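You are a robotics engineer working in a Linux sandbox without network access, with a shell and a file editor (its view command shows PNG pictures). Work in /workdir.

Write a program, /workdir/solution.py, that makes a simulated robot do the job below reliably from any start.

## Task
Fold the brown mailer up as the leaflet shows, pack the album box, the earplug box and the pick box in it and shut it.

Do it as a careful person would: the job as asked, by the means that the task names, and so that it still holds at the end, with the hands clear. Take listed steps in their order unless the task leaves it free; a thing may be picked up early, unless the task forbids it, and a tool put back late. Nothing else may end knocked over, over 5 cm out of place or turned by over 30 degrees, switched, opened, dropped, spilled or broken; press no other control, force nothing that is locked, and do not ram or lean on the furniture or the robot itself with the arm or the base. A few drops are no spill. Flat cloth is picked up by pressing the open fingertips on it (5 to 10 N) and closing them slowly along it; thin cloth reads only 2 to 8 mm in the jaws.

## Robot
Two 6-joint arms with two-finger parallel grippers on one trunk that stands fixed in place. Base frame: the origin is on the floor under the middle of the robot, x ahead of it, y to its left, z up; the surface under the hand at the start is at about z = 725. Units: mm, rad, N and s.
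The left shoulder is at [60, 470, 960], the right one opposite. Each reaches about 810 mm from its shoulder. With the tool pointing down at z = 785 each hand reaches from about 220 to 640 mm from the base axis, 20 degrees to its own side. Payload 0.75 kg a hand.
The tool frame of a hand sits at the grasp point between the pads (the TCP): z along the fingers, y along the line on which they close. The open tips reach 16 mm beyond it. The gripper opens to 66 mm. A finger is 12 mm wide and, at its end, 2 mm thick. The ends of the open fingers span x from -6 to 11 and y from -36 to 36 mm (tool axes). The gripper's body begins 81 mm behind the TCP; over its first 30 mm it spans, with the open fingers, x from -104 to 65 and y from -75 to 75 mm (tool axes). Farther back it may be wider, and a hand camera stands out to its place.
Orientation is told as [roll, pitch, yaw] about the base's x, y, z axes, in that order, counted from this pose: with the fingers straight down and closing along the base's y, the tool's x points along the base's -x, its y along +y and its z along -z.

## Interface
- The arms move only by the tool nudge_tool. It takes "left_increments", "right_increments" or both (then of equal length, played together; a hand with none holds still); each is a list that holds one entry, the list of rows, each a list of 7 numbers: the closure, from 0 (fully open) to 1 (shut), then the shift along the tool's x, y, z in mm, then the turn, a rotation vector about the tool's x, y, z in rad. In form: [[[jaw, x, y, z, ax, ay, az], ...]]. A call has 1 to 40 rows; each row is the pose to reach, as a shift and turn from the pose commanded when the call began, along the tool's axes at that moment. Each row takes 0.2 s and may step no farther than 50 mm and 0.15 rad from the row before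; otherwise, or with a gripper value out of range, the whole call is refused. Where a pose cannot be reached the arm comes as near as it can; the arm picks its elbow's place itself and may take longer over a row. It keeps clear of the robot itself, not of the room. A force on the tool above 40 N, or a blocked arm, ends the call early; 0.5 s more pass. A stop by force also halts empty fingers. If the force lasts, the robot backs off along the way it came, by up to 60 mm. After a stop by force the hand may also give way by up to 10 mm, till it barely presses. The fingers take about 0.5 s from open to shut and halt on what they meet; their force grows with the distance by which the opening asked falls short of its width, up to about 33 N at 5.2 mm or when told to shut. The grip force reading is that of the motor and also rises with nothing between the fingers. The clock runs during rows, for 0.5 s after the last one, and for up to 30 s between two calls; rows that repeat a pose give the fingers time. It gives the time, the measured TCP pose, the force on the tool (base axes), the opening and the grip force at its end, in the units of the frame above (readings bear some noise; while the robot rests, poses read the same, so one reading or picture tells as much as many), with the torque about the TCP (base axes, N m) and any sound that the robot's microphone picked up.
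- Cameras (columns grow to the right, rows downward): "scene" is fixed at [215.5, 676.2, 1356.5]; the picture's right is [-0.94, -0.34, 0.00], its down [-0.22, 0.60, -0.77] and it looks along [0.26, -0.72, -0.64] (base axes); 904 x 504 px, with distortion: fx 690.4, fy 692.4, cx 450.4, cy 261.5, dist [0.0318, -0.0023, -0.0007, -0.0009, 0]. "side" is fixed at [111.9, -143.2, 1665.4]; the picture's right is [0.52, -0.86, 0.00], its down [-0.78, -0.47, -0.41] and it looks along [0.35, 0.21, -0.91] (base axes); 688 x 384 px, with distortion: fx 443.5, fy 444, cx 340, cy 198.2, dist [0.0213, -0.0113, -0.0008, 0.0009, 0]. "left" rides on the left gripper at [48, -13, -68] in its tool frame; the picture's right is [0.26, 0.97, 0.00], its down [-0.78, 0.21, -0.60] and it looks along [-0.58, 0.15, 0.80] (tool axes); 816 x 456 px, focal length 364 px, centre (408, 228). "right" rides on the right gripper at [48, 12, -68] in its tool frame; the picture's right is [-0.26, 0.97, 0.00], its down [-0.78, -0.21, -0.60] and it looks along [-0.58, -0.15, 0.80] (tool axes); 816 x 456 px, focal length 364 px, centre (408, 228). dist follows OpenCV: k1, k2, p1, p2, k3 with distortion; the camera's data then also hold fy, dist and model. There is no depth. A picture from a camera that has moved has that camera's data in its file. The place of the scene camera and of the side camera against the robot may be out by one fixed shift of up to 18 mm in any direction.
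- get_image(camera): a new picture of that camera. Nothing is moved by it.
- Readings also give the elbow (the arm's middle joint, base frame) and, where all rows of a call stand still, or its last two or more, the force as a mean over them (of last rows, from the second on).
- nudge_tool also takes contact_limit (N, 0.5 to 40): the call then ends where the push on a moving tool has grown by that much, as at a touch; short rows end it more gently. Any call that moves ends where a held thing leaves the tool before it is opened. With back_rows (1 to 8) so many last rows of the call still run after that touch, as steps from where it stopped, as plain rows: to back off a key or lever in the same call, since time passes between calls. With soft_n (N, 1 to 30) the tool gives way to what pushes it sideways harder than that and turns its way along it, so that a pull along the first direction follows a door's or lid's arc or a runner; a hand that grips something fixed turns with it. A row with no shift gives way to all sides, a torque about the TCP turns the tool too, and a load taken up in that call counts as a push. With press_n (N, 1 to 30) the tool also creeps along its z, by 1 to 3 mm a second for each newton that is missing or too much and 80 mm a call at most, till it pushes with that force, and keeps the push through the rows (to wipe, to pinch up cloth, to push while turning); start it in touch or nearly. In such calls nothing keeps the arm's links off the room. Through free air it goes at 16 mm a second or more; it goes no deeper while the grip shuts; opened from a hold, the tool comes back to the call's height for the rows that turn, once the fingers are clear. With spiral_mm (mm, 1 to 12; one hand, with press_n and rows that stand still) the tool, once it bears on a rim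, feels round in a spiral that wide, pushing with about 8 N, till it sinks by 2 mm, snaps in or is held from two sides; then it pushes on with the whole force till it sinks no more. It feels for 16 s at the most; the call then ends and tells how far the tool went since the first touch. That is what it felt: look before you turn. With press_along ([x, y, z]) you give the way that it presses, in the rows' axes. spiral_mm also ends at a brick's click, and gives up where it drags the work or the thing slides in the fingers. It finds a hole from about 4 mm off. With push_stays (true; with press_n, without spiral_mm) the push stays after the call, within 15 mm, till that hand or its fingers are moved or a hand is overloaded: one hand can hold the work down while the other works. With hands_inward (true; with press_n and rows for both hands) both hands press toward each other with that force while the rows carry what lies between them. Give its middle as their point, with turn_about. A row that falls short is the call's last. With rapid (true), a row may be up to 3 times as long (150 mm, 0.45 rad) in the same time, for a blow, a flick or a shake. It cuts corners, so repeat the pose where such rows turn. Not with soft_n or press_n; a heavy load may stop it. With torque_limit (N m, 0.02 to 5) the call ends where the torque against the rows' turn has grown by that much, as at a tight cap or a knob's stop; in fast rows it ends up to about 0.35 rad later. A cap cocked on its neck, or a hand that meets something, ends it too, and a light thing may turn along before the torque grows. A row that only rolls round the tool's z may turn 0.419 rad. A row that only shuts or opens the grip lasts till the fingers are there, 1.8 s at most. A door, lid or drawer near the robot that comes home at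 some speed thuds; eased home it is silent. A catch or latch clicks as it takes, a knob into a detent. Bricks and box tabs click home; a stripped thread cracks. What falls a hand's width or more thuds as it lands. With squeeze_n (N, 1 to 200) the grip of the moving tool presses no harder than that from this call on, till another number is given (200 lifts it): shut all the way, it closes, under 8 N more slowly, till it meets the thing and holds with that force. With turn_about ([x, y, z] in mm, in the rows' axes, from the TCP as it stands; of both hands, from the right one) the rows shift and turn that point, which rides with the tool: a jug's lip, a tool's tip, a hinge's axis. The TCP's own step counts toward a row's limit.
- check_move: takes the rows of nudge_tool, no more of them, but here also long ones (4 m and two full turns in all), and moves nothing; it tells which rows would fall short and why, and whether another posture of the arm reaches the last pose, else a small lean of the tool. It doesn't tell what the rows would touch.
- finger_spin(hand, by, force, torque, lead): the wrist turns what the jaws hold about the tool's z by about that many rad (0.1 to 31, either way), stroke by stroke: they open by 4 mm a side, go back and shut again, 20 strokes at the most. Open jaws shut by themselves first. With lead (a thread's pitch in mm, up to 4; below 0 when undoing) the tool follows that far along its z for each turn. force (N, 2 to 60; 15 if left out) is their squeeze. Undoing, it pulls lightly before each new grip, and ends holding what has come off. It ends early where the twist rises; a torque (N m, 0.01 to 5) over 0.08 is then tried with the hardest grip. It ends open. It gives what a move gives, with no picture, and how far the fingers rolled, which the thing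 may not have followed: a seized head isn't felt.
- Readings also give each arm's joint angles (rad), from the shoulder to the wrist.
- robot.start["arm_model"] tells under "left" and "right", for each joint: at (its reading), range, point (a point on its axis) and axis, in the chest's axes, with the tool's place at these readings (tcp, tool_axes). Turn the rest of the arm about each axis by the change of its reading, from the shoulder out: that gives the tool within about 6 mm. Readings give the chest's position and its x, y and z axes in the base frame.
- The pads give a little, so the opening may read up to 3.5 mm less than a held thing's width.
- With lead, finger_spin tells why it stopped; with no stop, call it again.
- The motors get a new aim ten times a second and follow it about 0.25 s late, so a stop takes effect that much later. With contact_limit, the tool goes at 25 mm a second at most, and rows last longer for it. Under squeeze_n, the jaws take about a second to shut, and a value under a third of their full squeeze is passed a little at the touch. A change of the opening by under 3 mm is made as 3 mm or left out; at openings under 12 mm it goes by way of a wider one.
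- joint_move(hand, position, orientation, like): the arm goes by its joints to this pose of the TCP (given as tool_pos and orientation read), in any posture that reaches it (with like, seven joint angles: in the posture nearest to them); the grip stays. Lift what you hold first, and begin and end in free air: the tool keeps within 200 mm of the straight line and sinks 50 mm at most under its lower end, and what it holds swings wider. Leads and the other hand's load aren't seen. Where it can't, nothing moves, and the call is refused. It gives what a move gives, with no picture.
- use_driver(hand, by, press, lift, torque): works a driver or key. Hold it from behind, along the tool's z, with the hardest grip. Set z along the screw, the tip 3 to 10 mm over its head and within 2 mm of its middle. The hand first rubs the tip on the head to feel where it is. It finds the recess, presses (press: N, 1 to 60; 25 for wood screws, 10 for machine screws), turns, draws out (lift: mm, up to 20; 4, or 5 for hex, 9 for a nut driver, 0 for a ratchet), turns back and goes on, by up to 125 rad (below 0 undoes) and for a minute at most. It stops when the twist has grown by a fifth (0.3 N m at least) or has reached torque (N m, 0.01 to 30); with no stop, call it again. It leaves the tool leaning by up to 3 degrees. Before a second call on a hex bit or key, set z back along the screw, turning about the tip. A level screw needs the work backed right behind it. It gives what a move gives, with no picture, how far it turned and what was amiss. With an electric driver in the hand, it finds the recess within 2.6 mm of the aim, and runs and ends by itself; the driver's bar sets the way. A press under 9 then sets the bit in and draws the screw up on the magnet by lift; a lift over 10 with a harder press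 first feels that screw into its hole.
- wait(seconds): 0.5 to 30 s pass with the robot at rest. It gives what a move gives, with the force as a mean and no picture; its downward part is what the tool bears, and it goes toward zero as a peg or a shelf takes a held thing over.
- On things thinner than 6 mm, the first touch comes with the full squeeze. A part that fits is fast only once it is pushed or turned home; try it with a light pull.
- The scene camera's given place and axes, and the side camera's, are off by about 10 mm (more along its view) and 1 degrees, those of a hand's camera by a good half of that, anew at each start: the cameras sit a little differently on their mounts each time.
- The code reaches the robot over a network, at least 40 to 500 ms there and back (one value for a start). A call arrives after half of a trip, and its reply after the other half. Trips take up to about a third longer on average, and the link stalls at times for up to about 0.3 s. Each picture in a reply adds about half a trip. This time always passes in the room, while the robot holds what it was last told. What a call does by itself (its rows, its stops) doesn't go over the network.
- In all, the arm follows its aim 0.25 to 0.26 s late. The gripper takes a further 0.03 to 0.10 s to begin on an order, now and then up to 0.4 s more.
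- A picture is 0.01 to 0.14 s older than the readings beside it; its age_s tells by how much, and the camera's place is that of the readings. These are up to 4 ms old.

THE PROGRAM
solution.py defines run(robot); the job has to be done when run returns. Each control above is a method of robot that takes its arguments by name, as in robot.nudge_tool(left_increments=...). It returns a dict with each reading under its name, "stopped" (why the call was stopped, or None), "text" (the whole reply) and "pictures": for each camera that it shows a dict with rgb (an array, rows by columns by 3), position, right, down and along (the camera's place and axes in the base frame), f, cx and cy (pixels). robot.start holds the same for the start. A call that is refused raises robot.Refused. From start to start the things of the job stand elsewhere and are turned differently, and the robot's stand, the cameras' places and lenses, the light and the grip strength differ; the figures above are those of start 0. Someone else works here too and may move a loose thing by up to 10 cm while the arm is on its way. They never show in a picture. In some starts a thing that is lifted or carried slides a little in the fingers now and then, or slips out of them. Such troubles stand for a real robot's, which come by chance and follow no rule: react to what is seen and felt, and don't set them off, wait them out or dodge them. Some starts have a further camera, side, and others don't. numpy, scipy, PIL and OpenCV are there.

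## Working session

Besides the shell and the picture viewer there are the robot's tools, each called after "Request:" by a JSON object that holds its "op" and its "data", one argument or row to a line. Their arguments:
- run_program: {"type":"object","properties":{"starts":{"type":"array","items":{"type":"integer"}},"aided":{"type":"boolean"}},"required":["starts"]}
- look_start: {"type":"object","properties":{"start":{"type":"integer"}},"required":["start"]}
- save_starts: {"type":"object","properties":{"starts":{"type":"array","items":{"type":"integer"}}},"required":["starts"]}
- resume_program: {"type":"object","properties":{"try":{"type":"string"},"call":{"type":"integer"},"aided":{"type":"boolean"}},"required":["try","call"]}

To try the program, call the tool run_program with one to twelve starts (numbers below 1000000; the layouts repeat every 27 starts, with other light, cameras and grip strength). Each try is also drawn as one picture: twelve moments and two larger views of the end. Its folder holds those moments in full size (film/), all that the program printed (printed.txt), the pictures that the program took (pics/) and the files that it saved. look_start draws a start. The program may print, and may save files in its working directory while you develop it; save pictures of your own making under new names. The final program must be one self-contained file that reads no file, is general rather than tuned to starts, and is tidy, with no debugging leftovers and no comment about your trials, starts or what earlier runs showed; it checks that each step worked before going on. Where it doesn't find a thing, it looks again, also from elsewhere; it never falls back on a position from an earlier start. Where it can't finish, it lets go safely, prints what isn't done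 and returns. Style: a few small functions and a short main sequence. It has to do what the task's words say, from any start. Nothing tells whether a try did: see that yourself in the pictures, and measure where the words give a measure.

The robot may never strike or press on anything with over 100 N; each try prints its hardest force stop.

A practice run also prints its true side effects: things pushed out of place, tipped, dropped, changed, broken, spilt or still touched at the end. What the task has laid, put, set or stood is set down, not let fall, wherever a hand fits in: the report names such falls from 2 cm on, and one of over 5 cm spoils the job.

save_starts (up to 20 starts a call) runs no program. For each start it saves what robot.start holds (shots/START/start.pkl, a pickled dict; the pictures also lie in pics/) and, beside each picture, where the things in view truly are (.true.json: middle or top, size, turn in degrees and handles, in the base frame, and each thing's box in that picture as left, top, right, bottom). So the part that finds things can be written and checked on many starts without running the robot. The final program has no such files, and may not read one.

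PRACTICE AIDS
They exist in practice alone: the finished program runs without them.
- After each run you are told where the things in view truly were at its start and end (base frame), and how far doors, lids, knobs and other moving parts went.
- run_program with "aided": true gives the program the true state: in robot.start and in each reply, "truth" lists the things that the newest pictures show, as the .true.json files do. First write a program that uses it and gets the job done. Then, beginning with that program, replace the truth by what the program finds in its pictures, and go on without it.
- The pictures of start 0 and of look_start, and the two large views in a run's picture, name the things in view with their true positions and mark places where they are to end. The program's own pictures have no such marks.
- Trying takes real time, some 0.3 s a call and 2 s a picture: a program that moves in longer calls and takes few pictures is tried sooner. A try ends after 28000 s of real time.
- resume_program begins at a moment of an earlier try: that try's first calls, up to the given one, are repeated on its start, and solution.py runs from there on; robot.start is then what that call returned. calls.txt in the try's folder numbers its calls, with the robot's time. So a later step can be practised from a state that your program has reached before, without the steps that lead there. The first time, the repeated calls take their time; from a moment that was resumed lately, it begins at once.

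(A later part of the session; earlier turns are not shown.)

Request:
{"op": "run_program", "data": {
  "starts": [1,4,7,11,16,21,25,9],
  "aided": true
}}

```text
start 1: the program ran to its end; ended at 1375 s after 541 calls; force stops 0; side effects: none; picture: runs/048_start1/film.png
truly, at the start (base frame, mm): brown mailer middle [243.0, 2.0, 726.0], turned -115.0 degrees; album box middle [514.0, 132.0, 733.0], turned -80.0 degrees; brown mailer inside top [247.0, 0.0, 728.0], turned -115.0 degrees; earplug box middle [521.0, -287.0, 733.0], turned -21.0 degrees; pick box middle [403.0, 146.0, 733.0], turned -35.0 degrees; brown mailer left inner wall middle [325.0, 180.0, 726.0], turned to -0.0 degrees (shut 90.0, open 0.0); brown mailer left wall top middle [309.0, 146.0, 726.0], turned to -0.0 degrees (shut 90.0, open 0.0); brown mailer right lid wing middle [354.0, -156.0, 726.0], turned to 0.0 degrees (shut 90.0, open 0.0); brown mailer left back ear middle [361.0, 60.0, 726.0], turned to 0.0 degrees (shut 90.0, open 0.0); brown mailer left outer wall middle [293.0, 110.0, 726.0], turned to -0.0 degrees (shut 90.0, open 0.0); brown mailer right back ear middle [276.0, -125.0, 726.0], turned to 0.0 degrees (shut 90.0, open 0.0); brown mailer lid middle [396.0, -68.0, 726.0], turned to -0.0 degrees (shut 90.0, open 0.0); brown mailer left lid wing middle [435.0, 22.0, 726.0], turned to 0.0 degrees (shut 90.0, open 0.0); brown mailer tuck flap middle [467.0, -101.0, 726.0], turned to -0.0 degrees (shut 90.0, open 0.0); brown mailer back wall middle [320.0, -33.0, 726.0], turned to -0.0 degrees (shut 90.0, open 0.0); brown mailer left front ear middle [210.0, 129.0, 726.0], turned to -0.0 degrees (shut 90.0, open 0.0)
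truly, at the end (base frame, mm): brown mailer left wall top middle [370.0, 79.0, 798.0], turned to 83.7 degrees (shut 90.0, open 0.0); brown mailer right wall top middle [372.0, -82.0, 798.0], turned to 82.8 degrees (shut 90.0, open 0.0); brown mailer left outer wall middle [370.0, 82.0, 762.0], turned to 89.6 degrees (shut 90.0, open 0.0); brown mailer left lid wing middle [373.0, 71.0, 770.0], turned to 89.2 degrees (shut 90.0, open 0.0); brown mailer right outer wall middle [372.0, -85.0, 762.0], turned to 89.7 degrees (shut 90.0, open 0.0); brown mailer right lid wing middle [375.0, -74.0, 770.0], turned to 89.2 degrees (shut 90.0, open 0.0); brown mailer left inner wall middle [370.0, 75.0, 764.0], turned to 95.7 degrees (shut 90.0, open 0.0); brown mailer right inner wall middle [372.0, -78.0, 764.0], turned to 96.6 degrees (shut 90.0, open 0.0); brown mailer lid middle [372.0, -2.0, 796.0], turned to 91.5 degrees (shut 90.0, open 0.0); brown mailer tuck flap middle [325.0, -2.0, 762.0], turned to 88.1 degrees (shut 90.0, open 0.0); brown mailer front wall middle [322.0, -2.0, 762.0], turned to 90.0 degrees (shut 90.0, open 0.0); brown mailer back wall middle [420.0, -1.0, 762.0], turned to 90.4 degrees (shut 90.0, open 0.0); mailer leaflet middle [694.0, -50.0, 858.0], turned -90.0 degrees
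truly, parts that move: brown mailer left inner wall turns from 90 (shut) to 0 (open) degrees: -0 at the start, -0 to 109.5 on the way, 95.7 at the end; brown mailer left wall top turns from 90 (shut) to 0 (open) degrees: -0 at the start, -0 to 97.9 on the way, 83.7 at the end; brown mailer right lid wing turns from 90 (shut) to 0 (open) degrees: 0 at the start, -0.5 to 99.5 on the way, 89.2 at the end; brown mailer left back ear turns from 90 (shut) to 0 (open) degrees: 0 at the start, -49.3 to 145.7 on the way, 89.4 at the end; brown mailer left outer wall turns from 90 (shut) to 0 (open) degrees: -0 at the start, -0.1 to 90.3 on the way, 89.6 at the end; brown mailer right back ear turns from 90 (shut) to 0 (open) degrees: 0 at the start, -49.1 to 141.6 on the way, 89.4 at the end; brown mailer lid turns from 90 (shut) to 0 (open) degrees: -0 at the start, -44.8 to 91.5 on the way, 91.5 at the end; brown mailer left lid wing turns from 90 (shut) to 0 (open) degrees: 0 at the start, -3.1 to 118.6 on the way, 89.2 at the end
cpu 73

start 4: the program ran to its end; ended at 1312 s after 567 calls; force stops 0; side effects: none; picture: runs/048_start4/film.png
truly, at the start (base frame, mm): brown mailer middle [315.0, 23.0, 726.0], turned -104.0 degrees; album box middle [482.0, 296.0, 733.0], turned 154.0 degrees; brown mailer inside top [319.0, 22.0, 728.0], turned -104.0 degrees; earplug box middle [451.0, -234.0, 733.0], turned -67.0 degrees; pick box middle [528.0, 191.0, 733.0], turned -15.0 degrees; brown mailer right back ear middle [371.0, -95.0, 726.0], turned to 0.0 degrees (shut 90.0, open 0.0); brown mailer right outer wall middle [287.0, -93.0, 726.0], turned to -0.0 degrees (shut 90.0, open 0.0); brown mailer right wall top middle [277.0,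 -131.0, 726.0], turned to -0.0 degrees (shut 90.0, open 0.0); brown mailer back wall middle [397.0, 3.0, 726.0], turned to -0.0 degrees (shut 90.0, open 0.0); brown mailer right lid wing middle [453.0, -112.0, 726.0], turned to 0.0 degrees (shut 90.0, open 0.0); brown mailer right inner wall middle [268.0, -167.0, 726.0], turned to -0.0 degrees (shut 90.0, open 0.0); brown mailer left inner wall middle [361.0, 213.0, 726.0], turned to -0.0 degrees (shut 90.0, open 0.0); brown mailer left wall top middle [352.0, 176.0, 726.0], turned to -0.0 degrees (shut 90.0, open 0.0); brown mailer right front ear middle [210.0, -56.0, 726.0], turned to -0.0 degrees (shut 90.0, open 0.0); brown mailer lid middle [477.0, -17.0, 726.0], turned to -0.0 degrees (shut 90.0, open 0.0); brown mailer left outer wall middle [343.0, 138.0, 726.0], turned to -0.0 degrees (shut 90.0, open 0.0)
truly, at the end (base frame, mm): brown mailer left wall top middle [381.0, 85.0, 798.0], turned to 82.7 degrees (shut 90.0, open 0.0); brown mailer right wall top middle [380.0, -75.0, 798.0], turned to 82.8 degrees (shut 90.0, open 0.0); brown mailer left outer wall middle [381.0, 89.0, 762.0], turned to 89.7 degrees (shut 90.0, open 0.0); brown mailer left lid wing middle [385.0, 78.0, 770.0], turned to 89.2 degrees (shut 90.0, open 0.0); brown mailer right outer wall middle [380.0, -78.0, 762.0], turned to 89.6 degrees (shut 90.0, open 0.0); brown mailer right lid wing middle [383.0, -67.0, 770.0], turned to 89.2 degrees (shut 90.0, open 0.0); brown mailer left inner wall middle [381.0, 82.0, 764.0], turned to 96.7 degrees (shut 90.0, open 0.0); brown mailer right inner wall middle [380.0, -71.0, 764.0], turned to 96.6 degrees (shut 90.0, open 0.0); brown mailer lid middle [382.0, 5.0, 796.0], turned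 to 91.5 degrees (shut 90.0, open 0.0); brown mailer tuck flap middle [335.0, 6.0, 763.0], turned to 88.1 degrees (shut 90.0, open 0.0); brown mailer front wall middle [332.0, 6.0, 762.0], turned to 90.2 degrees (shut 90.0, open 0.0); brown mailer back wall middle [429.0, 5.0, 762.0], turned to 90.2 degrees (shut 90.0, open 0.0); mailer leaflet middle [694.0, 0.0, 858.0], turned -90.0 degrees
truly, parts that move: brown mailer right back ear turns from 90 (shut) to 0 (open) degrees: 0 at the start, -47.9 to 140.5 on the way, 89.4 at the end; brown mailer right outer wall turns from 90 (shut) to 0 (open) degrees: -0 at the start, -0.1 to 90.3 on the way, 89.6 at the end; brown mailer right wall top turns from 90 (shut) to 0 (open) degrees: -0 at the start, -0 to 97.7 on the way, 82.8 at the end; brown mailer back wall turns from 90 (shut) to 0 (open) degrees: -0 at the start, -0 to 154.4 on the way, 90.2 at the end; brown mailer right lid wing turns from 90 (shut) to 0 (open) degrees: 0 at the start, -0.8 to 98.3 on the way, 89.2 at the end; brown mailer right inner wall turns from 90 (shut) to 0 (open) degrees: -0 at the start, -0.1 to 109.4 on the way, 96.6 at the end; brown mailer left inner wall turns from 90 (shut) to 0 (open) degrees: -0 at the start, -0 to 110.4 on the way, 96.7 at the end; brown mailer left wall top turns from 90 (shut) to 0 (open) degrees: -0 at the start, -0 to 97.9 on the way, 82.7 at the end
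cpu 78

start 7: the program ran to its end; ended at 1272 s after 541 calls; force stops 0; side effects: none; picture: runs/048_start7/film.png
truly, at the start (base frame, mm): brown mailer middle [265.0, 54.0, 726.0], turned -100.0 degrees; album box middle [383.0, 299.0, 733.0], turned 147.0 degrees; brown mailer inside top [269.0, 54.0, 728.0], turned -100.0 degrees; earplug box middle [361.0, -208.0, 733.0], turned -88.0 degrees; pick box middle [536.0, 358.0, 733.0], turned -96.0 degrees; brown mailer right back ear middle [330.0, -60.0, 726.0], turned to 0.0 degrees (shut 90.0, open 0.0); brown mailer right outer wall middle [245.0, -63.0, 726.0], turned to -0.0 degrees (shut 90.0, open 0.0); brown mailer back wall middle [349.0, 40.0, 726.0], turned to -0.0 degrees (shut 90.0, open 0.0); brown mailer right wall top middle [238.0, -101.0, 726.0], turned to -0.0 degrees (shut 90.0, open 0.0); brown mailer right front ear middle [166.0, -32.0, 726.0], turned to -0.0 degrees (shut 90.0, open 0.0); brown mailer right inner wall middle [232.0, -139.0, 726.0], turned to -0.0 degrees (shut 90.0, open 0.0); brown mailer right lid wing middle [412.0, -71.0, 726.0], turned to 0.0 degrees (shut 90.0, open 0.0); brown mailer front wall middle [182.0, 69.0, 726.0], turned to 0.0 degrees (shut 90.0, open 0.0); brown mailer lid middle [430.0, 26.0, 726.0], turned to -0.0 degrees (shut 90.0, open 0.0); brown mailer left back ear middle [364.0, 140.0, 726.0], turned to 0.0 degrees (shut 90.0, open 0.0); brown mailer left outer wall middle [285.0, 172.0, 726.0], turned to -0.0 degrees (shut 90.0, open 0.0)
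truly, at the end (base frame, mm): brown mailer right wall top middle [371.0, -81.0, 798.0], turned to 85.5 degrees (shut 90.0, open 0.0); brown mailer left wall top middle [373.0, 79.0, 798.0], turned to 84.0 degrees (shut 90.0, open 0.0); brown mailer right outer wall middle [371.0, -84.0, 762.0], turned to 89.6 degrees (shut 90.0, open 0.0); brown mailer right lid wing middle [374.0, -73.0, 770.0], turned to 89.2 degrees (shut 90.0, open 0.0); brown mailer left outer wall middle [373.0, 83.0, 762.0], turned to 89.6 degrees (shut 90.0, open 0.0); brown mailer left lid wing middle [376.0, 71.0, 770.0], turned to 89.2 degrees (shut 90.0, open 0.0); brown mailer right inner wall middle [371.0, -77.0, 763.0], turned to 93.9 degrees (shut 90.0, open 0.0); brown mailer left inner wall middle [373.0, 75.0, 764.0], turned to 95.4 degrees (shut 90.0, open 0.0); brown mailer lid middle [373.0, -1.0, 796.0], turned to 91.5 degrees (shut 90.0, open 0.0); brown mailer tuck flap middle [326.0, 0.0, 762.0], turned to 88.1 degrees (shut 90.0, open 0.0); brown mailer front wall middle [323.0, 0.0, 762.0], turned to 89.7 degrees (shut 90.0, open 0.0); brown mailer back wall middle [420.0, -2.0, 762.0], turned to 90.7 degrees (shut 90.0, open 0.0); mailer leaflet middle [696.0, -3.0, 858.0], turned -90.0 degrees
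truly, parts that move: brown mailer right back ear turns from 90 (shut) to 0 (open) degrees: 0 at the start, -50.4 to 143.9 on the way, 89.4 at the end; brown mailer right outer wall turns from 90 (shut) to 0 (open) degrees: -0 at the start, -0.1 to 90.3 on the way, 89.6 at the end; brown mailer back wall turns from 90 (shut) to 0 (open) degrees: -0 at the start, -0 to 155.3 on the way, 90.7 at the end; brown mailer right wall top turns from 90 (shut) to 0 (open) degrees: -0 at the start, -0 to 98.1 on the way, 85.5 at the end; brown mailer right front ear turns from 90 (shut) to 0 (open) degrees: -0 at the start, -69.3 to 153.4 on the way, 89.4 at the end; brown mailer right inner wall turns from 90 (shut) to 0 (open) degrees: -0 at the start, -0.1 to 109.8 on the way, 93.9 at the end; brown mailer right lid wing turns from 90 (shut) to 0 (open) degrees: 0 at the start, -0.1 to 99.6 on the way, 89.2 at the end; brown mailer front wall turns from 90 (shut) to 0 (open) degrees: 0 at the start, 0 to 160.9 on the way, 89.7 at the end
cpu 74

start 11: the program ran to its end; ended at 1579 s after 603 calls; force stops 0; side effects: none; picture: runs/048_start11/film.png
truly, at the start (base frame, mm): brown mailer middle [362.0, -7.0, 726.0], turned -56.0 degrees; album box middle [466.0, 290.0, 733.0], turned -95.0 degrees; brown mailer inside top [366.0, -5.0, 728.0], turned -56.0 degrees; earplug box middle [597.0, -161.0, 733.0], turned 3.0 degrees; pick box middle [663.0, 268.0, 733.0], turned -50.0 degrees; brown mailer left lid wing middle [446.0, 167.0, 726.0], turned to 0.0 degrees (shut 90.0, open 0.0); brown mailer front wall middle [293.0, -54.0, 726.0], turned to 0.0 degrees (shut 90.0, open 0.0); brown mailer right front ear middle [350.0, -138.0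, 726.0], turned to -0.0 degrees (shut 90.0, open 0.0); brown mailer left front ear middle [237.0, 31.0, 726.0], turned to -0.0 degrees (shut 90.0, open 0.0); brown mailer left back ear middle [375.0, 123.0, 726.0], turned to 0.0 degrees (shut 90.0, open 0.0); brown mailer right outer wall middle [429.0, -106.0, 726.0], turned to -0.0 degrees (shut 90.0, open 0.0); brown mailer tuck flap middle [567.0, 131.0, 726.0], turned to -0.0 degrees (shut 90.0, open 0.0); brown mailer lid middle [501.0, 86.0, 726.0], turned to -0.0 degrees (shut 90.0, open 0.0); brown mailer left outer wall middle [296.0, 92.0, 726.0], turned to -0.0 degrees (shut 90.0, open 0.0); brown mailer left inner wall middle [253.0, 155.0, 726.0], turned to -0.0 degrees (shut 90.0, open 0.0); brown mailer right wall top middle [451.0, -138.0, 726.0], turned to -0.0 degrees (shut 90.0, open 0.0)
truly, at the end (base frame, mm): brown mailer right wall top middle [372.0, -82.0, 798.0], turned to 85.8 degrees (shut 90.0, open 0.0); brown mailer left wall top middle [371.0, 79.0, 798.0], turned to 88.0 degrees (shut 90.0, open 0.0); brown mailer right outer wall middle [372.0, -85.0, 762.0], turned to 89.6 degrees (shut 90.0, open 0.0); brown mailer right lid wing middle [375.0, -74.0, 770.0], turned to 89.1 degrees (shut 90.0, open 0.0); brown mailer left outer wall middle [371.0, 82.0, 762.0], turned to 89.6 degrees (shut 90.0, open 0.0); brown mailer right inner wall middle [372.0, -78.0, 763.0], turned to 93.6 degrees (shut 90.0, open 0.0); brown mailer left lid wing middle [374.0, 71.0, 770.0], turned to 89.2 degrees (shut 90.0, open 0.0); brown mailer left inner wall middle [371.0, 75.0, 763.0], turned to 91.4 degrees (shut 90.0, open 0.0); brown mailer lid middle [373.0, -1.0, 796.0], turned to 91.5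 degrees (shut 90.0, open 0.0); brown mailer tuck flap middle [326.0, -1.0, 763.0], turned to 88.1 degrees (shut 90.0, open 0.0); brown mailer front wall middle [323.0, -1.0, 762.0], turned to 90.2 degrees (shut 90.0, open 0.0); brown mailer back wall middle [420.0, -1.0, 762.0], turned to 90.1 degrees (shut 90.0, open 0.0)
truly, parts that move: brown mailer left lid wing turns from 90 (shut) to 0 (open) degrees: 0 at the start, -1.5 to 119.3 on the way, 89.2 at the end; brown mailer front wall turns from 90 (shut) to 0 (open) degrees: 0 at the start, 0 to 158.3 on the way, 90.2 at the end; brown mailer right front ear turns from 90 (shut) to 0 (open) degrees: -0 at the start, -59.8 to 153.9 on the way, 89.4 at the end; brown mailer left front ear turns from 90 (shut) to 0 (open) degrees: -0 at the start, -59.9 to 151.7 on the way, 89.4 at the end; brown mailer left back ear turns from 90 (shut) to 0 (open) degrees: 0 at the start, -51.8 to 143.8 on the way, 89.4 at the end; brown mailer right outer wall turns from 90 (shut) to 0 (open) degrees: -0 at the start, -0.1 to 90.3 on the way, 89.6 at the end; brown mailer tuck flap turns from 90 (shut) to 0 (open) degrees: -0 at the start, -0.7 to 122.2 on the way, 88.1 at the end; brown mailer lid turns from 90 (shut) to 0 (open) degrees: -0 at the start, -41.5 to 91.5 on the way, 91.5 at the end
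bend_lid: these creases did not stay folded: ['lid']
cpu 81

start 16: the program ran to its end; ended at 1262 s after 547 calls; force stops 0; side effects: none; picture: runs/048_start16/film.png
truly, at the start (base frame, mm): brown mailer middle [340.0, 93.0, 726.0], turned -105.0 degrees; album box middle [327.0, 356.0, 733.0], turned 5.0 degrees; brown mailer inside top [344.0, 92.0, 728.0], turned -105.0 degrees; earplug box middle [473.0, -208.0, 733.0], turned -33.0 degrees; pick box middle [498.0, 308.0, 733.0], turned -103.0 degrees; brown mailer left inner wall middle [391.0, 282.0, 726.0], turned to -0.0 degrees (shut 90.0, open 0.0); brown mailer left wall top middle [381.0, 246.0, 726.0], turned to -0.0 degrees (shut 90.0, open 0.0); brown mailer right wall top middle [299.0, -59.0, 726.0], turned to -0.0 degrees (shut 90.0, open 0.0); brown mailer right outer wall middle [309.0, -22.0, 726.0], turned to -0.0 degrees (shut 90.0, open 0.0); brown mailer right inner wall middle [289.0, -96.0, 726.0], turned to -0.0 degrees (shut 90.0, open 0.0); brown mailer right front ear middle [233.0, 17.0, 726.0], turned to -0.0 degrees (shut 90.0, open 0.0); brown mailer left outer wall middle [371.0, 208.0, 726.0], turned to -0.0 degrees (shut 90.0, open 0.0); brown mailer right back ear middle [394.0, -26.0, 726.0], turned to 0.0 degrees (shut 90.0, open 0.0); brown mailer left front ear middle [286.0, 213.0, 726.0], turned to -0.0 degrees (shut 90.0, open 0.0); brown mailer left back ear middle [447.0, 170.0, 726.0], turned to 0.0 degrees (shut 90.0, open 0.0); brown mailer front wall middle [259.0, 115.0, 726.0], turned to 0.0 degrees (shut 90.0, open 0.0)
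truly, at the end (base frame, mm): brown mailer left wall top middle [368.0, 79.0, 798.0], turned to 86.9 degrees (shut 90.0, open 0.0); brown mailer right wall top middle [368.0, -81.0, 798.0], turned to 83.4 degrees (shut 90.0, open 0.0); brown mailer left outer wall middle [368.0, 82.0, 762.0], turned to 89.6 degrees (shut 90.0, open 0.0); brown mailer left lid wing middle [371.0, 71.0, 770.0], turned to 89.2 degrees (shut 90.0, open 0.0); brown mailer right outer wall middle [368.0, -85.0, 762.0], turned to 89.6 degrees (shut 90.0, open 0.0); brown mailer right lid wing middle [371.0, -73.0, 770.0], turned to 89.2 degrees (shut 90.0, open 0.0); brown mailer left inner wall middle [368.0, 75.0, 763.0], turned to 92.5 degrees (shut 90.0, open 0.0); brown mailer right inner wall middle [368.0, -77.0, 764.0], turned to 95.9 degrees (shut 90.0, open 0.0); brown mailer lid middle [369.0, -1.0, 796.0], turned to 91.5 degrees (shut 90.0, open 0.0); brown mailer tuck flap middle [322.0, -1.0, 763.0], turned to 88.1 degrees (shut 90.0, open 0.0); brown mailer front wall middle [319.0, -1.0, 762.0], turned to 90.1 degrees (shut 90.0, open 0.0); brown mailer back wall middle [417.0, -1.0, 762.0], turned to 90.3 degrees (shut 90.0, open 0.0); mailer leaflet middle [741.0, 69.0, 858.0], turned -87.0 degrees
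truly, parts that move: brown mailer left inner wall turns from 90 (shut) to 0 (open) degrees: -0 at the start, -0 to 109.2 on the way, 92.5 at the end; brown mailer left wall top turns from 90 (shut) to 0 (open) degrees: -0 at the start, -0 to 98 on the way, 86.9 at the end; brown mailer right wall top turns from 90 (shut) to 0 (open) degrees: -0 at the start, -0 to 96.6 on the way, 83.4 at the end; brown mailer right outer wall turns from 90 (shut) to 0 (open) degrees: -0 at the start, -0.2 to 90.3 on the way, 89.6 at the end; brown mailer right inner wall turns from 90 (shut) to 0 (open) degrees: -0 at the start, -0 to 109.6 on the way, 95.9 at the end; brown mailer right front ear turns from 90 (shut) to 0 (open) degrees: -0 at the start, -48.6 to 151.8 on the way, 89.4 at the end; brown mailer left outer wall turns from 90 (shut) to 0 (open) degrees: -0 at the start, -3.5 to 90.3 on the way, 89.6 at the end; brown mailer right back ear turns from 90 (shut) to 0 (open) degrees: 0 at the start, -46.6 to 139.7 on the way, 89.4 at the end
cpu 76

start 21: the program ran to its end; ended at 1286 s after 534 calls; force stops 0; side effects: none; picture: runs/048_start21/film.png
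truly, at the start (base frame, mm): brown mailer middle [347.0, 9.0, 726.0], turned -91.0 degrees; album box middle [275.0, 307.0, 733.0], turned 87.0 degrees; brown mailer inside top [351.0, 9.0, 728.0], turned -91.0 degrees; earplug box middle [574.0, -264.0, 733.0], turned 62.0 degrees; pick box middle [545.0, 206.0, 733.0], turned 86.0 degrees; brown mailer right outer wall middle [345.0, -110.0, 726.0], turned to -0.0 degrees (shut 90.0, open 0.0); brown mailer right wall top middle [344.0, -149.0, 726.0], turned to -0.0 degrees (shut 90.0, open 0.0); brown mailer right front ear middle [262.0, -90.0, 726.0], turned to -0.0 degrees (shut 90.0, open 0.0); brown mailer right back ear middle [428.0, -94.0, 726.0], turned to 0.0 degrees (shut 90.0, open 0.0); brown mailer right inner wall middle [343.0, -187.0, 726.0], turned to -0.0 degrees (shut 90.0, open 0.0); brown mailer front wall middle [263.0, 11.0, 726.0], turned to 0.0 degrees (shut 90.0, open 0.0); brown mailer back wall middle [432.0, 7.0, 726.0], turned to -0.0 degrees (shut 90.0, open 0.0); brown mailer right lid wing middle [511.0, -93.0, 726.0], turned to 0.0 degrees (shut 90.0, open 0.0); brown mailer left inner wall middle [352.0, 205.0, 726.0], turned to -0.0 degrees (shut 90.0, open 0.0); brown mailer lid middle [515.0, 5.0, 726.0], turned to -0.0 degrees (shut 90.0, open 0.0); brown mailer left wall top middle [351.0, 167.0, 726.0], turned to -0.0 degrees (shut 90.0, open 0.0)
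truly, at the end (base frame, mm): brown mailer right wall top middle [373.0, -77.0, 798.0], turned to 80.1 degrees (shut 90.0, open 0.0); brown mailer left wall top middle [371.0, 84.0, 798.0], turned to 80.9 degrees (shut 90.0, open 0.0); brown mailer right outer wall middle [373.0, -80.0, 762.0], turned to 89.7 degrees (shut 90.0, open 0.0); brown mailer right lid wing middle [376.0, -69.0, 770.0], turned to 89.2 degrees (shut 90.0, open 0.0); brown mailer left outer wall middle [371.0, 87.0, 762.0], turned to 89.7 degrees (shut 90.0, open 0.0); brown mailer left lid wing middle [374.0, 76.0, 770.0], turned to 89.2 degrees (shut 90.0, open 0.0); brown mailer right inner wall middle [373.0, -73.0, 764.0], turned to 99.3 degrees (shut 90.0, open 0.0); brown mailer left inner wall middle [371.0, 80.0, 764.0], turned to 98.4 degrees (shut 90.0, open 0.0); brown mailer lid middle [373.0, 3.0, 796.0], turned to 91.5 degrees (shut 90.0, open 0.0); brown mailer tuck flap middle [326.0, 3.0, 763.0], turned to 88.1 degrees (shut 90.0, open 0.0); brown mailer front wall middle [323.0, 3.0, 762.0], turned to 90.0 degrees (shut 90.0, open 0.0); brown mailer back wall middle [420.0, 4.0, 762.0], turned to 90.3 degrees (shut 90.0, open 0.0); mailer leaflet middle [744.0, 0.0, 858.0], turned -90.0 degrees
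truly, parts that move: brown mailer right outer wall turns from 90 (shut) to 0 (open) degrees: -0 at the start, -0.1 to 90.3 on the way, 89.7 at the end; brown mailer right wall top turns from 90 (shut) to 0 (open) degrees: -0 at the start, -0 to 92.4 on the way, 80.1 at the end; brown mailer right front ear turns from 90 (shut) to 0 (open) degrees: -0 at the start, -66.7 to 154.2 on the way, 89.4 at the end; brown mailer right back ear turns from 90 (shut) to 0 (open) degrees: 0 at the start, -44.1 to 140.8 on the way, 89.4 at the end; brown mailer right inner wall turns from 90 (shut) to 0 (open) degrees: -0 at the start, -0.1 to 109.3 on the way, 99.3 at the end; brown mailer front wall turns from 90 (shut) to 0 (open) degrees: 0 at the start, 0 to 160.4 on the way, 90 at the end; brown mailer back wall turns from 90 (shut) to 0 (open) degrees: -0 at the start, -0 to 153.4 on the way, 90.3 at the end; brown mailer right lid wing turns from 90 (shut) to 0 (open) degrees: 0 at the start, -0.2 to 99.5 on the way, 89.2 at the end
cpu 73

start 25: the program ran to its end; ended at 726 s after 342 calls; force stops 1, the hardest at 40 N; side effects: none; picture: runs/048_start25/film.png
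truly, at the start (base frame, mm): brown mailer middle [315.0, -16.0, 726.0], turned -74.0 degrees; album box middle [410.0, 265.0, 733.0], turned -78.0 degrees; brown mailer inside top [319.0, -14.0, 728.0], turned -74.0 degrees; earplug box middle [543.0, -232.0, 733.0], turned 87.0 degrees; pick box middle [567.0, 231.0, 733.0], turned -43.0 degrees; brown mailer right back ear middle [423.0, -90.0, 726.0], turned to 0.0 degrees (shut 90.0, open 0.0); brown mailer right outer wall middle [348.0, -130.0, 726.0], turned to -0.0 degrees (shut 90.0, open 0.0); brown mailer right wall top middle [359.0, -167.0, 726.0], turned to -0.0 degrees (shut 90.0, open 0.0); brown mailer right inner wall middle [370.0, -203.0, 726.0], turned to -0.0 degrees (shut 90.0, open 0.0); brown mailer right lid wing middle [502.0, -63.0, 726.0], turned to 0.0 degrees (shut 90.0, open 0.0); brown mailer back wall middle [396.0, 8.0, 726.0], turned to -0.0 degrees (shut 90.0, open 0.0); brown mailer right front ear middle [264.0, -136.0, 726.0], turned to -0.0 degrees (shut 90.0, open 0.0); brown mailer left back ear middle [366.0, 105.0, 726.0], turned to 0.0 degrees (shut 90.0, open 0.0); brown mailer left lid wing middle [447.0, 125.0, 726.0], turned to 0.0 degrees (shut 90.0, open 0.0); brown mailer lid middle [475.0, 32.0, 726.0], turned to -0.0 degrees (shut 90.0, open 0.0); brown mailer left inner wall middle [259.0, 172.0, 726.0], turned to -0.0 degrees (shut 90.0, open 0.0)
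truly, at the end (base frame, mm): brown mailer middle [379.0, 0.0, 727.0], turned -89.0 degrees; album box middle [504.0, 301.0, 733.0], turned -30.0 degrees; brown mailer inside top [383.0, 0.0, 728.0], turned -89.0 degrees; earplug box middle [511.0, -301.0, 733.0], turned -180.0 degrees; pick box middle [613.0, 332.0, 733.0], turned 0.0 degrees; brown mailer left lid wing middle [455.0, 99.0, 840.0], turned to -0.9 degrees (shut 90.0, open 0.0); brown mailer right lid wing middle [458.0, -97.0, 840.0], turned to 0.1 degrees (shut 90.0, open 0.0); brown mailer right front ear middle [324.0, -102.0, 760.0], turned to -8.9 degrees (shut 90.0, open 0.0); brown mailer left front ear middle [346.0, 81.0, 763.0], turned to 85.0 degrees (shut 90.0, open 0.0); brown mailer left inner wall middle [376.0, 195.0, 727.0], turned to 0.3 degrees (shut 90.0, open 0.0); brown mailer right inner wall middle [382.0, -196.0, 727.0], turned to -0.1 degrees (shut 90.0, open 0.0); brown mailer left wall top middle [377.0, 158.0, 727.0], turned to 0.4 degrees (shut 90.0, open 0.0); brown mailer left back ear middle [414.0, 82.0, 765.0], turned to 86.3 degrees (shut 90.0, open 0.0); brown mailer right wall top middle [382.0, -158.0, 727.0], turned to 0.9 degrees (shut 90.0, open 0.0); brown mailer right back ear middle [446.0, -99.0, 758.0], turned to -22.0 degrees (shut 90.0, open 0.0); brown mailer left outer wall middle [377.0, 119.0, 727.0], turned to -0.0 degrees (shut 90.0, open 0.0)
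truly, parts that move: brown mailer right back ear turns from 90 (shut) to 0 (open) degrees: 0 at the start, -48.6 to 0.1 on the way, -22 at the end; brown mailer right outer wall turns from 90 (shut) to 0 (open) degrees: -0 at the start, -0.2 to 1.1 on the way, 0 at the end; brown mailer right wall top turns from 90 (shut) to 0 (open) degrees: -0 at the start, -0 to 2.3 on the way, 0.9 at the end; brown mailer right inner wall turns from 90 (shut) to 0 (open) degrees: -0 at the start, -0.1 to -0 on the way, -0.1 at the end; brown mailer right lid wing turns from 90 (shut) to 0 (open) degrees: 0 at the start, 0 to 0.1 on the way, 0.1 at the end; brown mailer back wall turns from 90 (shut) to 0 (open) degrees: -0 at the start, -0 to 154.7 on the way, 74.5 at the end; brown mailer right front ear turns from 90 (shut) to 0 (open) degrees: -0 at the start, -25.6 to 1.4 on the way, -8.9 at the end; brown mailer left back ear turns from 90 (shut) to 0 (open) degrees: 0 at the start, -48.7 to 147.3 on the way, 86.3 at the end
222 attempt/wrapped/stand_walls/overfold STOP stopped in row 14 (left hand): the force on the tool passed its limit 
stand_walls: stopped in row 14 (left hand): the force on the tool passed its limit at 40 N (the readings are from after the stop); the commanded pose is now the measured one
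fold_ears: these creases did not stay folded: [('back ear', 1)]
fold_ears: these creases did not stay folded: [('back ear', 1)]
331 attempt/wrapped/fold_ears/grip_front STOP stopped in row 4 (right hand): the held thing left the tool; the comma
fold_ears: stopped in row 4 (right hand): the held thing left the tool; the commanded pose is now the measured one
FAILED 342 attempt/recover/look_again/wrapped/wrapped/inspect/look_round/look fold_ears
cpu 43

start 9: the program ran to its end; ended at 1461 s after 633 calls; force stops 0; side effects: none; picture: runs/048_start9/film.png
truly, at the start (base frame, mm): brown mailer middle [279.0, -80.0, 726.0], turned -120.0 degrees; album box middle [241.0, 156.0, 733.0], turned 113.0 degrees; brown mailer inside top [283.0, -82.0, 728.0], turned -120.0 degrees; earplug box middle [436.0, -361.0, 733.0], turned -36.0 degrees; pick box middle [514.0, 124.0, 733.0], turned -37.0 degrees; brown mailer left wall top middle [359.0, 56.0, 726.0], turned to -0.0 degrees (shut 90.0, open 0.0); brown mailer left inner wall middle [378.0, 89.0, 726.0], turned to -0.0 degrees (shut 90.0, open 0.0); brown mailer left outer wall middle [339.0, 22.0, 726.0], turned to -0.0 degrees (shut 90.0, open 0.0); brown mailer left front ear middle [259.0, 49.0, 726.0], turned to -0.0 degrees (shut 90.0, open 0.0); brown mailer left back ear middle [402.0, -35.0, 726.0], turned to 0.0 degrees (shut 90.0, open 0.0); brown mailer front wall middle [206.0, -38.0, 726.0], turned to 0.0 degrees (shut 90.0, open 0.0); brown mailer right back ear middle [299.0, -210.0, 726.0], turned to 0.0 degrees (shut 90.0, open 0.0); brown mailer back wall middle [352.0, -123.0, 726.0], turned to -0.0 degrees (shut 90.0, open 0.0); brown mailer right outer wall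 middle [219.0, -183.0, 726.0], turned to -0.0 degrees (shut 90.0, open 0.0); brown mailer left lid wing middle [472.0, -80.0, 726.0], turned to 0.0 degrees (shut 90.0, open 0.0); brown mailer right lid wing middle [373.0, -249.0, 726.0], turned to 0.0 degrees (shut 90.0, open 0.0)
truly, at the end (base frame, mm): brown mailer left wall top middle [367.0, 79.0, 798.0], turned to 83.2 degrees (shut 90.0, open 0.0); brown mailer right wall top middle [372.0, -81.0, 798.0], turned to 81.9 degrees (shut 90.0, open 0.0); brown mailer left outer wall middle [367.0, 83.0, 762.0], turned to 89.6 degrees (shut 90.0, open 0.0); brown mailer left lid wing middle [370.0, 72.0, 770.0], turned to 89.2 degrees (shut 90.0, open 0.0); brown mailer right outer wall middle [372.0, -84.0, 762.0], turned to 89.7 degrees (shut 90.0, open 0.0); brown mailer right lid wing middle [375.0, -73.0, 770.0], turned to 89.2 degrees (shut 90.0, open 0.0); brown mailer left inner wall middle [367.0, 76.0, 764.0], turned to 96.2 degrees (shut 90.0, open 0.0); brown mailer right inner wall middle [372.0, -77.0, 764.0], turned to 97.5 degrees (shut 90.0, open 0.0); brown mailer lid middle [370.0, -1.0, 796.0], turned to 91.5 degrees (shut 90.0, open 0.0); brown mailer tuck flap middle [323.0, -2.0, 762.0], turned to 88.1 degrees (shut 90.0, open 0.0); brown mailer front wall middle [320.0, -3.0, 762.0], turned to 89.7 degrees (shut 90.0, open 0.0); brown mailer back wall middle [418.0, 1.0, 762.0], turned to 90.7 degrees (shut 90.0, open 0.0); mailer leaflet middle [696.0, -185.0, 858.0], turned -90.0 degrees
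truly, parts that move: brown mailer left wall top turns from 90 (shut) to 0 (open) degrees: -0 at the start, -0 to 97.9 on the way, 83.2 at the end; brown mailer left inner wall turns from 90 (shut) to 0 (open) degrees: -0 at the start, -0 to 108.8 on the way, 96.2 at the end; brown mailer left outer wall turns from 90 (shut) to 0 (open) degrees: -0 at the start, -0.9 to 90.3 on the way, 89.6 at the end; brown mailer left front ear turns from 90 (shut) to 0 (open) degrees: -0 at the start, -58.6 to 153.1 on the way, 89.4 at the end; brown mailer left back ear turns from 90 (shut) to 0 (open) degrees: 0 at the start, -45.9 to 147.2 on the way, 89.4 at the end; brown mailer front wall turns from 90 (shut) to 0 (open) degrees: 0 at the start, 0 to 157.8 on the way, 89.7 at the end; brown mailer right back ear turns from 90 (shut) to 0 (open) degrees: 0 at the start, -45.5 to 141.7 on the way, 89.4 at the end; brown mailer back wall turns from 90 (shut) to 0 (open) degrees: -0 at the start, -0 to 153.7 on the way, 90.7 at the end
bend_lid: these creases did not stay folded: ['lid']
cpu 84
```

View /workdir/runs/048_start1/film.png

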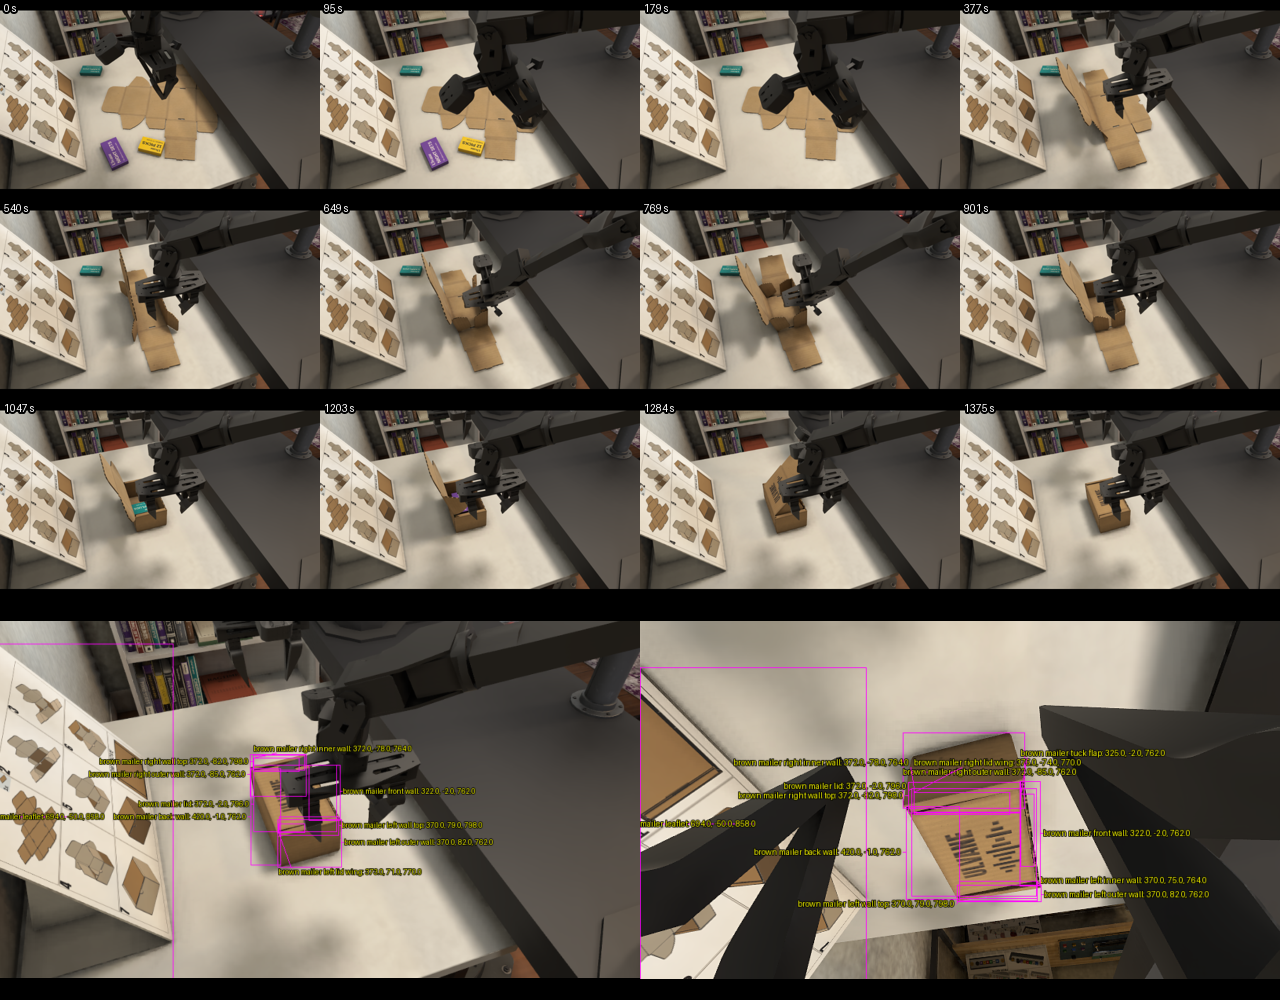

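```bash
cd /workdir; cp solution.py sol_048_dev.py; cp -r s2 s2_048; python3 tr.py 048_start25 205 300
```

```text
207 travel r(30,-189,93.2)(-34,-189,93.7)F(-1,-1,0) |M371,8,-2 Lbe=15 Lfe=24
208 press r(31,-144,9.7)(-32,-144,9.9)F(-1,-2,1) |M371,8,-2 back=65 front=52 Lfe=24
209 press r(30,-143,7.7)(-34,-142,7.2)F(-4,-6,29) |M372,9,-1 Rtop=2 back=65 front=52 Lfe=24
210 travel l(72,202,121.3)F(-6,1,1) |M373,10,-2 Rtop=2 back=65 Lbe=15
211 overfold l(94,63,70.4)F(-7,4,2) |M373,10,-2 Rtop=2 back=67 Lbe=15
212 overfold l(10,16,46.0)F(2,5,0) |M373,10,-2 Rbe=-2 Rtop=2 back=136 front=52
213 overfold l(-2,14,29.8)F(5,4,19) |M373,10,-1 Rbe=-49 Rtop=2 back=155 Lbe=-49 front=51
214 overfold l(43,212,129.7)F(2,-2,-2) |M373,10,-1 Rbe=-23 Rtop=2 back=89 Lbe=-24
215 travel l(13,184,164.6)(-53,184,164.5)F(4,-4,-0) |M373,10,-2 Rbe=-23 Rtop=2 back=89 front=50 Lfe=20
219 travel l(-113,72,147.9)F(-0,2,0) |M373,10,-2 Rbe=-23 Rtop=2 back=89 front=50 Lfe=20
220 overfold l(-114,11,37.6)F(-1,2,1) |M373,10,-2 Rbe=-23 Rtop=2 back=89 front=50 Lfe=20
221 overfold l(-16,13,39.2)F(-8,8,4) |M375,10,-2 Rbe=-23 Rtop=2 back=89 Rfe=-2 Lbe=-23 front=136
222 overfold l(-8,10,31.6)F(-1,0,4) |M385,9,-5 Rbe=-23 back=87 Rfe=-26 Lbe=-23 front=147 Lfe=-26 STOP
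223 back_off l(-10,5,34.9)(-11,18,34.9)F(-2,2,-0) |M389,8,-6 Rbe=-23 back=86 Rfe=-18 Lbe=-23 front=143 Lfe=-20
224 back_off l(-49,35,151.2)(-51,47,150.9)F(3,-6,-1) |M397,8,-9 Rbe=-23 Rfe=-9 front=82 Lfe=-3
225 jump l(-50,36,148.9)(-52,48,148.8)F(-1,2,1) |M397,8,-9 Rbe=-23 Rfe=-9 front=82 Lfe=-3
226 back_off r(32,-132,19.8)(-32,-139,19.1)F(1,3,-4) |M398,8,-9 Rbe=-23 Rfe=-9 front=82 Lfe=-3
227 back_off r(41,-211,160.2)(-22,-217,158.6)F(1,1,-1) |M398,8,-9 back=86 Lbe=-23 front=82 Lfe=-3
228 jump r(37,-214,143.6)(-27,-222,142.8)F(0,-1,2) |M398,8,-9 Rbe=-23 back=86 Lbe=-23 front=82 Lfe=-3
229 travel l(-34,183,166.3)(-99,175,166.0)F(3,-2,-1) r(8,-183,164.1)(-55,-191,164.2)F(-3,-2,-1) |M398,8,-9 Rbe=-23 Rfe=-9 Lfe=-3
234 travel l(32,189,94.1)(-31,190,94.4)F(-3,0,2) r(27,-189,93.7)(-37,-188,94.0)F(0,0,1) |M398,8,-9 Rfe=-9 Lbe=-23 Lfe=-3
235 press l(32,144,8.9)(-30,145,9.2)F(-2,2,3) r(29,-144,8.8)(-35,-144,8.5)F(-2,-2,1) |M398,8,-9 Rbe=-23 Rfe=-9 Lbe=-23 Lfe=-3
236 press l(33,144,5.9)(-30,145,5.9)F(-6,6,15) r(30,-143,7.7)(-34,-142,7.3)F(-5,-7,21) |M398,8,-9 Rbe=-23 Rfe=-9 Lbe=-23 Lfe=-3
237 drag l(21,145,6.4)(-40,143,6.2)F(7,1,5) r(32,-142,7.9)(-32,-143,7.7)F(2,-1,14) |M374,4,-2 Rbe=-23 Rfe=-9 Lbe=-23 Lfe=-3
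238 let_go l(21,189,95.5)(-41,188,95.4)F(4,-3,-4) r(29,-187,94.4)(-35,-189,94.4)F(3,2,-4) |M371,3,-2 Rbe=-23 Rfe=-9 Lfe=-3
239 travel l(4,185,166.1)(-62,183,165.8)F(1,-0,-2) r(12,-183,166.2)(-51,-184,165.8)F(2,0,-2) |M371,3,-2 Rbe=-23 Rfe=-9 Lbe=-23 Lfe=-3
244 travel r(32,-188,93.8)(-32,-188,94.0)F(1,0,0) |M371,3,-2 Rbe=-23 Rfe=-9 Lbe=-23 Lfe=-3
245 press r(32,-143,9.3)(-32,-143,9.4)F(-3,-3,2) |M371,3,-2 Rbe=-23 back=85 Rfe=-9 front=82 Lfe=-3
246 press r(32,-143,6.7)(-32,-143,6.5)F(-5,-3,25) |M372,4,-2 Rbe=-23 back=85 Rfe=-9 front=82 Lfe=-3
247 let_go r(30,-188,95.6)(-33,-188,96.0)F(4,2,-4) |M372,4,-2 Rbe=-23 Rfe=-9 Lbe=-23 Lfe=-3
248 travel l(12,184,163.3)(-53,185,163.7)F(-4,4,-1) r(12,-185,165.3)(-52,-185,165.1)F(-1,-2,-2) |M372,4,-2 Rbe=-23 Rfe=-9 Lbe=-23 Lfe=-3
253 travel r(-24,-109,119.2)(-74,-108,119.0)F(-0,-1,0) |M372,4,-2 Rbe=-23 Rfe=-9 front=82 Lfe=-3
254 grip_front r(-23,-35,51.3)(-74,-35,51.1)F(-3,-4,1) |M372,4,-2 Rbe=-23 back=85 Rfe=-9 front=82 Lfe=-3
255 grip_front r(-49,-34,50.0)F(0,-1,1) |M370,4,-2 Rbe=-23 back=84 Rfe=-9 front=90 Lfe=-3
256 grip_front r(-48,-34,48.9)F(-1,-1,14) |M375,3,0 Rbe=-23 back=83 Rfe=-9 front=90 Lfe=-3
260 travel l(-83,192,83.2)F(1,0,-2) |M375,3,0 Rbe=-23 back=83 Rfe=-9 front=91 Lfe=-3
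261 fold_ear l(-84,93,33.1)F(-2,2,2) |M375,3,0 Rbe=-23 back=83 Rfe=-9 front=91 Lfe=-3
262 fold_ear l(-27,54,33.2)F(-1,3,3) |M375,3,0 Rbe=-23 back=83 Rfe=-9 Lbe=-23 front=91 Lfe=152
263 fold_ear l(-19,213,87.2)F(4,-2,-1) |M375,3,0 Rbe=-23 back=83 Rfe=-9 front=91 Lfe=85
264 travel l(17,184,166.1)(-48,185,166.0)F(2,-2,-1) |M375,3,0 Rbe=-23 back=83 Rfe=-9 front=91 Lfe=85
268 travel l(89,192,73.3)F(1,0,-0) |M375,3,0 Rbe=-23 back=83 Rfe=-9 Lbe=-23 front=91 Lfe=85
269 fold_ear l(92,96,23.2)F(-0,3,1) |M375,3,0 Rbe=-23 back=85 Rfe=-9 Lbe=-24 front=91 Lfe=85
270 fold_ear l(35,54,30.2)F(-4,4,3) |M375,3,0 Rbe=-23 back=74 Rfe=-9 Lbe=147 front=91 Lfe=85
271 fold_ear l(24,211,84.3)F(1,-0,-4) |M375,3,0 Rbe=-23 back=74 Rfe=-9 front=91 Lfe=85
272 travel l(16,185,165.5)(-50,186,165.3)F(1,-0,-3) |M375,3,0 Rbe=-23 back=74 Rfe=-9 Lbe=82 front=91 Lfe=85
276 travel l(89,192,73.3)F(-1,-1,0) |M375,3,0 Rbe=-23 back=74 Rfe=-9 Lbe=82 front=91 Lfe=85
277 fold_ear l(88,92,23.6)F(-3,2,2) |M375,3,0 back=74 Rfe=-9 Lbe=82 front=91 Lfe=85
278 fold_ear l(34,54,30.1)F(-4,2,3) |M376,3,0 Rbe=-23 back=74 Rfe=-9 Lbe=147 front=90 Lfe=85
279 fold_ear l(24,212,84.6)F(4,-1,-2) |M376,3,0 Rbe=-23 back=74 Rfe=-9 front=90 Lfe=85
280 travel l(15,185,165.4)(-51,186,165.4)F(2,-1,-3) |M376,3,0 Rbe=-23 back=74 Rfe=-9 Lbe=86 front=90 Lfe=85
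284 back_off l(15,185,164.4)(-51,186,164.3)F(1,-0,-1) |M376,3,0 Rbe=-23 back=74 Rfe=-9 Lbe=86 front=90 Lfe=85
285 back_off l(18,225,165.8)(-48,226,165.2)F(5,-3,-0) |M376,3,0 Rbe=-23 back=74 Rfe=-9 Lbe=86 front=90 Lfe=85
286 jump l(17,225,165.6)(-49,226,165.3)F(0,0,-1) |M376,3,0 Rbe=-23 back=74 Rfe=-9 Lbe=86 front=90 Lfe=85
287 back_off r(-40,-35,44.7)(-56,-35,44.8)F(1,1,-2) |M376,3,0 Rbe=-23 back=74 Rfe=-9 Lbe=86 front=83 Lfe=85
288 back_off r(-45,-103,137.4)(-60,-102,137.4)F(2,3,-3) |M378,2,1 Rbe=-23 Rfe=-9 front=83
289 jump r(-45,-103,137.2)(-60,-102,137.3)F(-1,0,-1) |M378,2,1 Rbe=-23 Rfe=-9 front=83
290 travel l(16,187,164.2)(-50,189,164.3)F(-1,2,-0) r(8,-183,165.5)(-58,-182,165.5)F(-0,-0,-1) |M378,2,1 Rbe=-23 Rfe=-9 Lbe=86 Lfe=85
295 travel r(-27,-107,119.0)(-77,-107,119.0)F(-1,-1,2) |M378,2,1 Rbe=-23 Rfe=-9 front=83 Lfe=85
296 grip_front r(-26,-36,49.8)(-76,-35,50.0)F(-2,-3,2) |M378,2,1 Rbe=-23 back=76 Rfe=-9 Lbe=86 front=83 Lfe=85
297 grip_front r(-49,-35,50.2)F(1,1,-0) |M377,2,1 Rbe=-22 back=76 Rfe=-9 Lbe=86 front=89 Lfe=85
298 grip_front r(-48,-34,49.9)F(-3,-5,12) |M378,1,0 Rbe=-22 back=76 Rfe=-9 Lbe=86 front=90 Lfe=85
```

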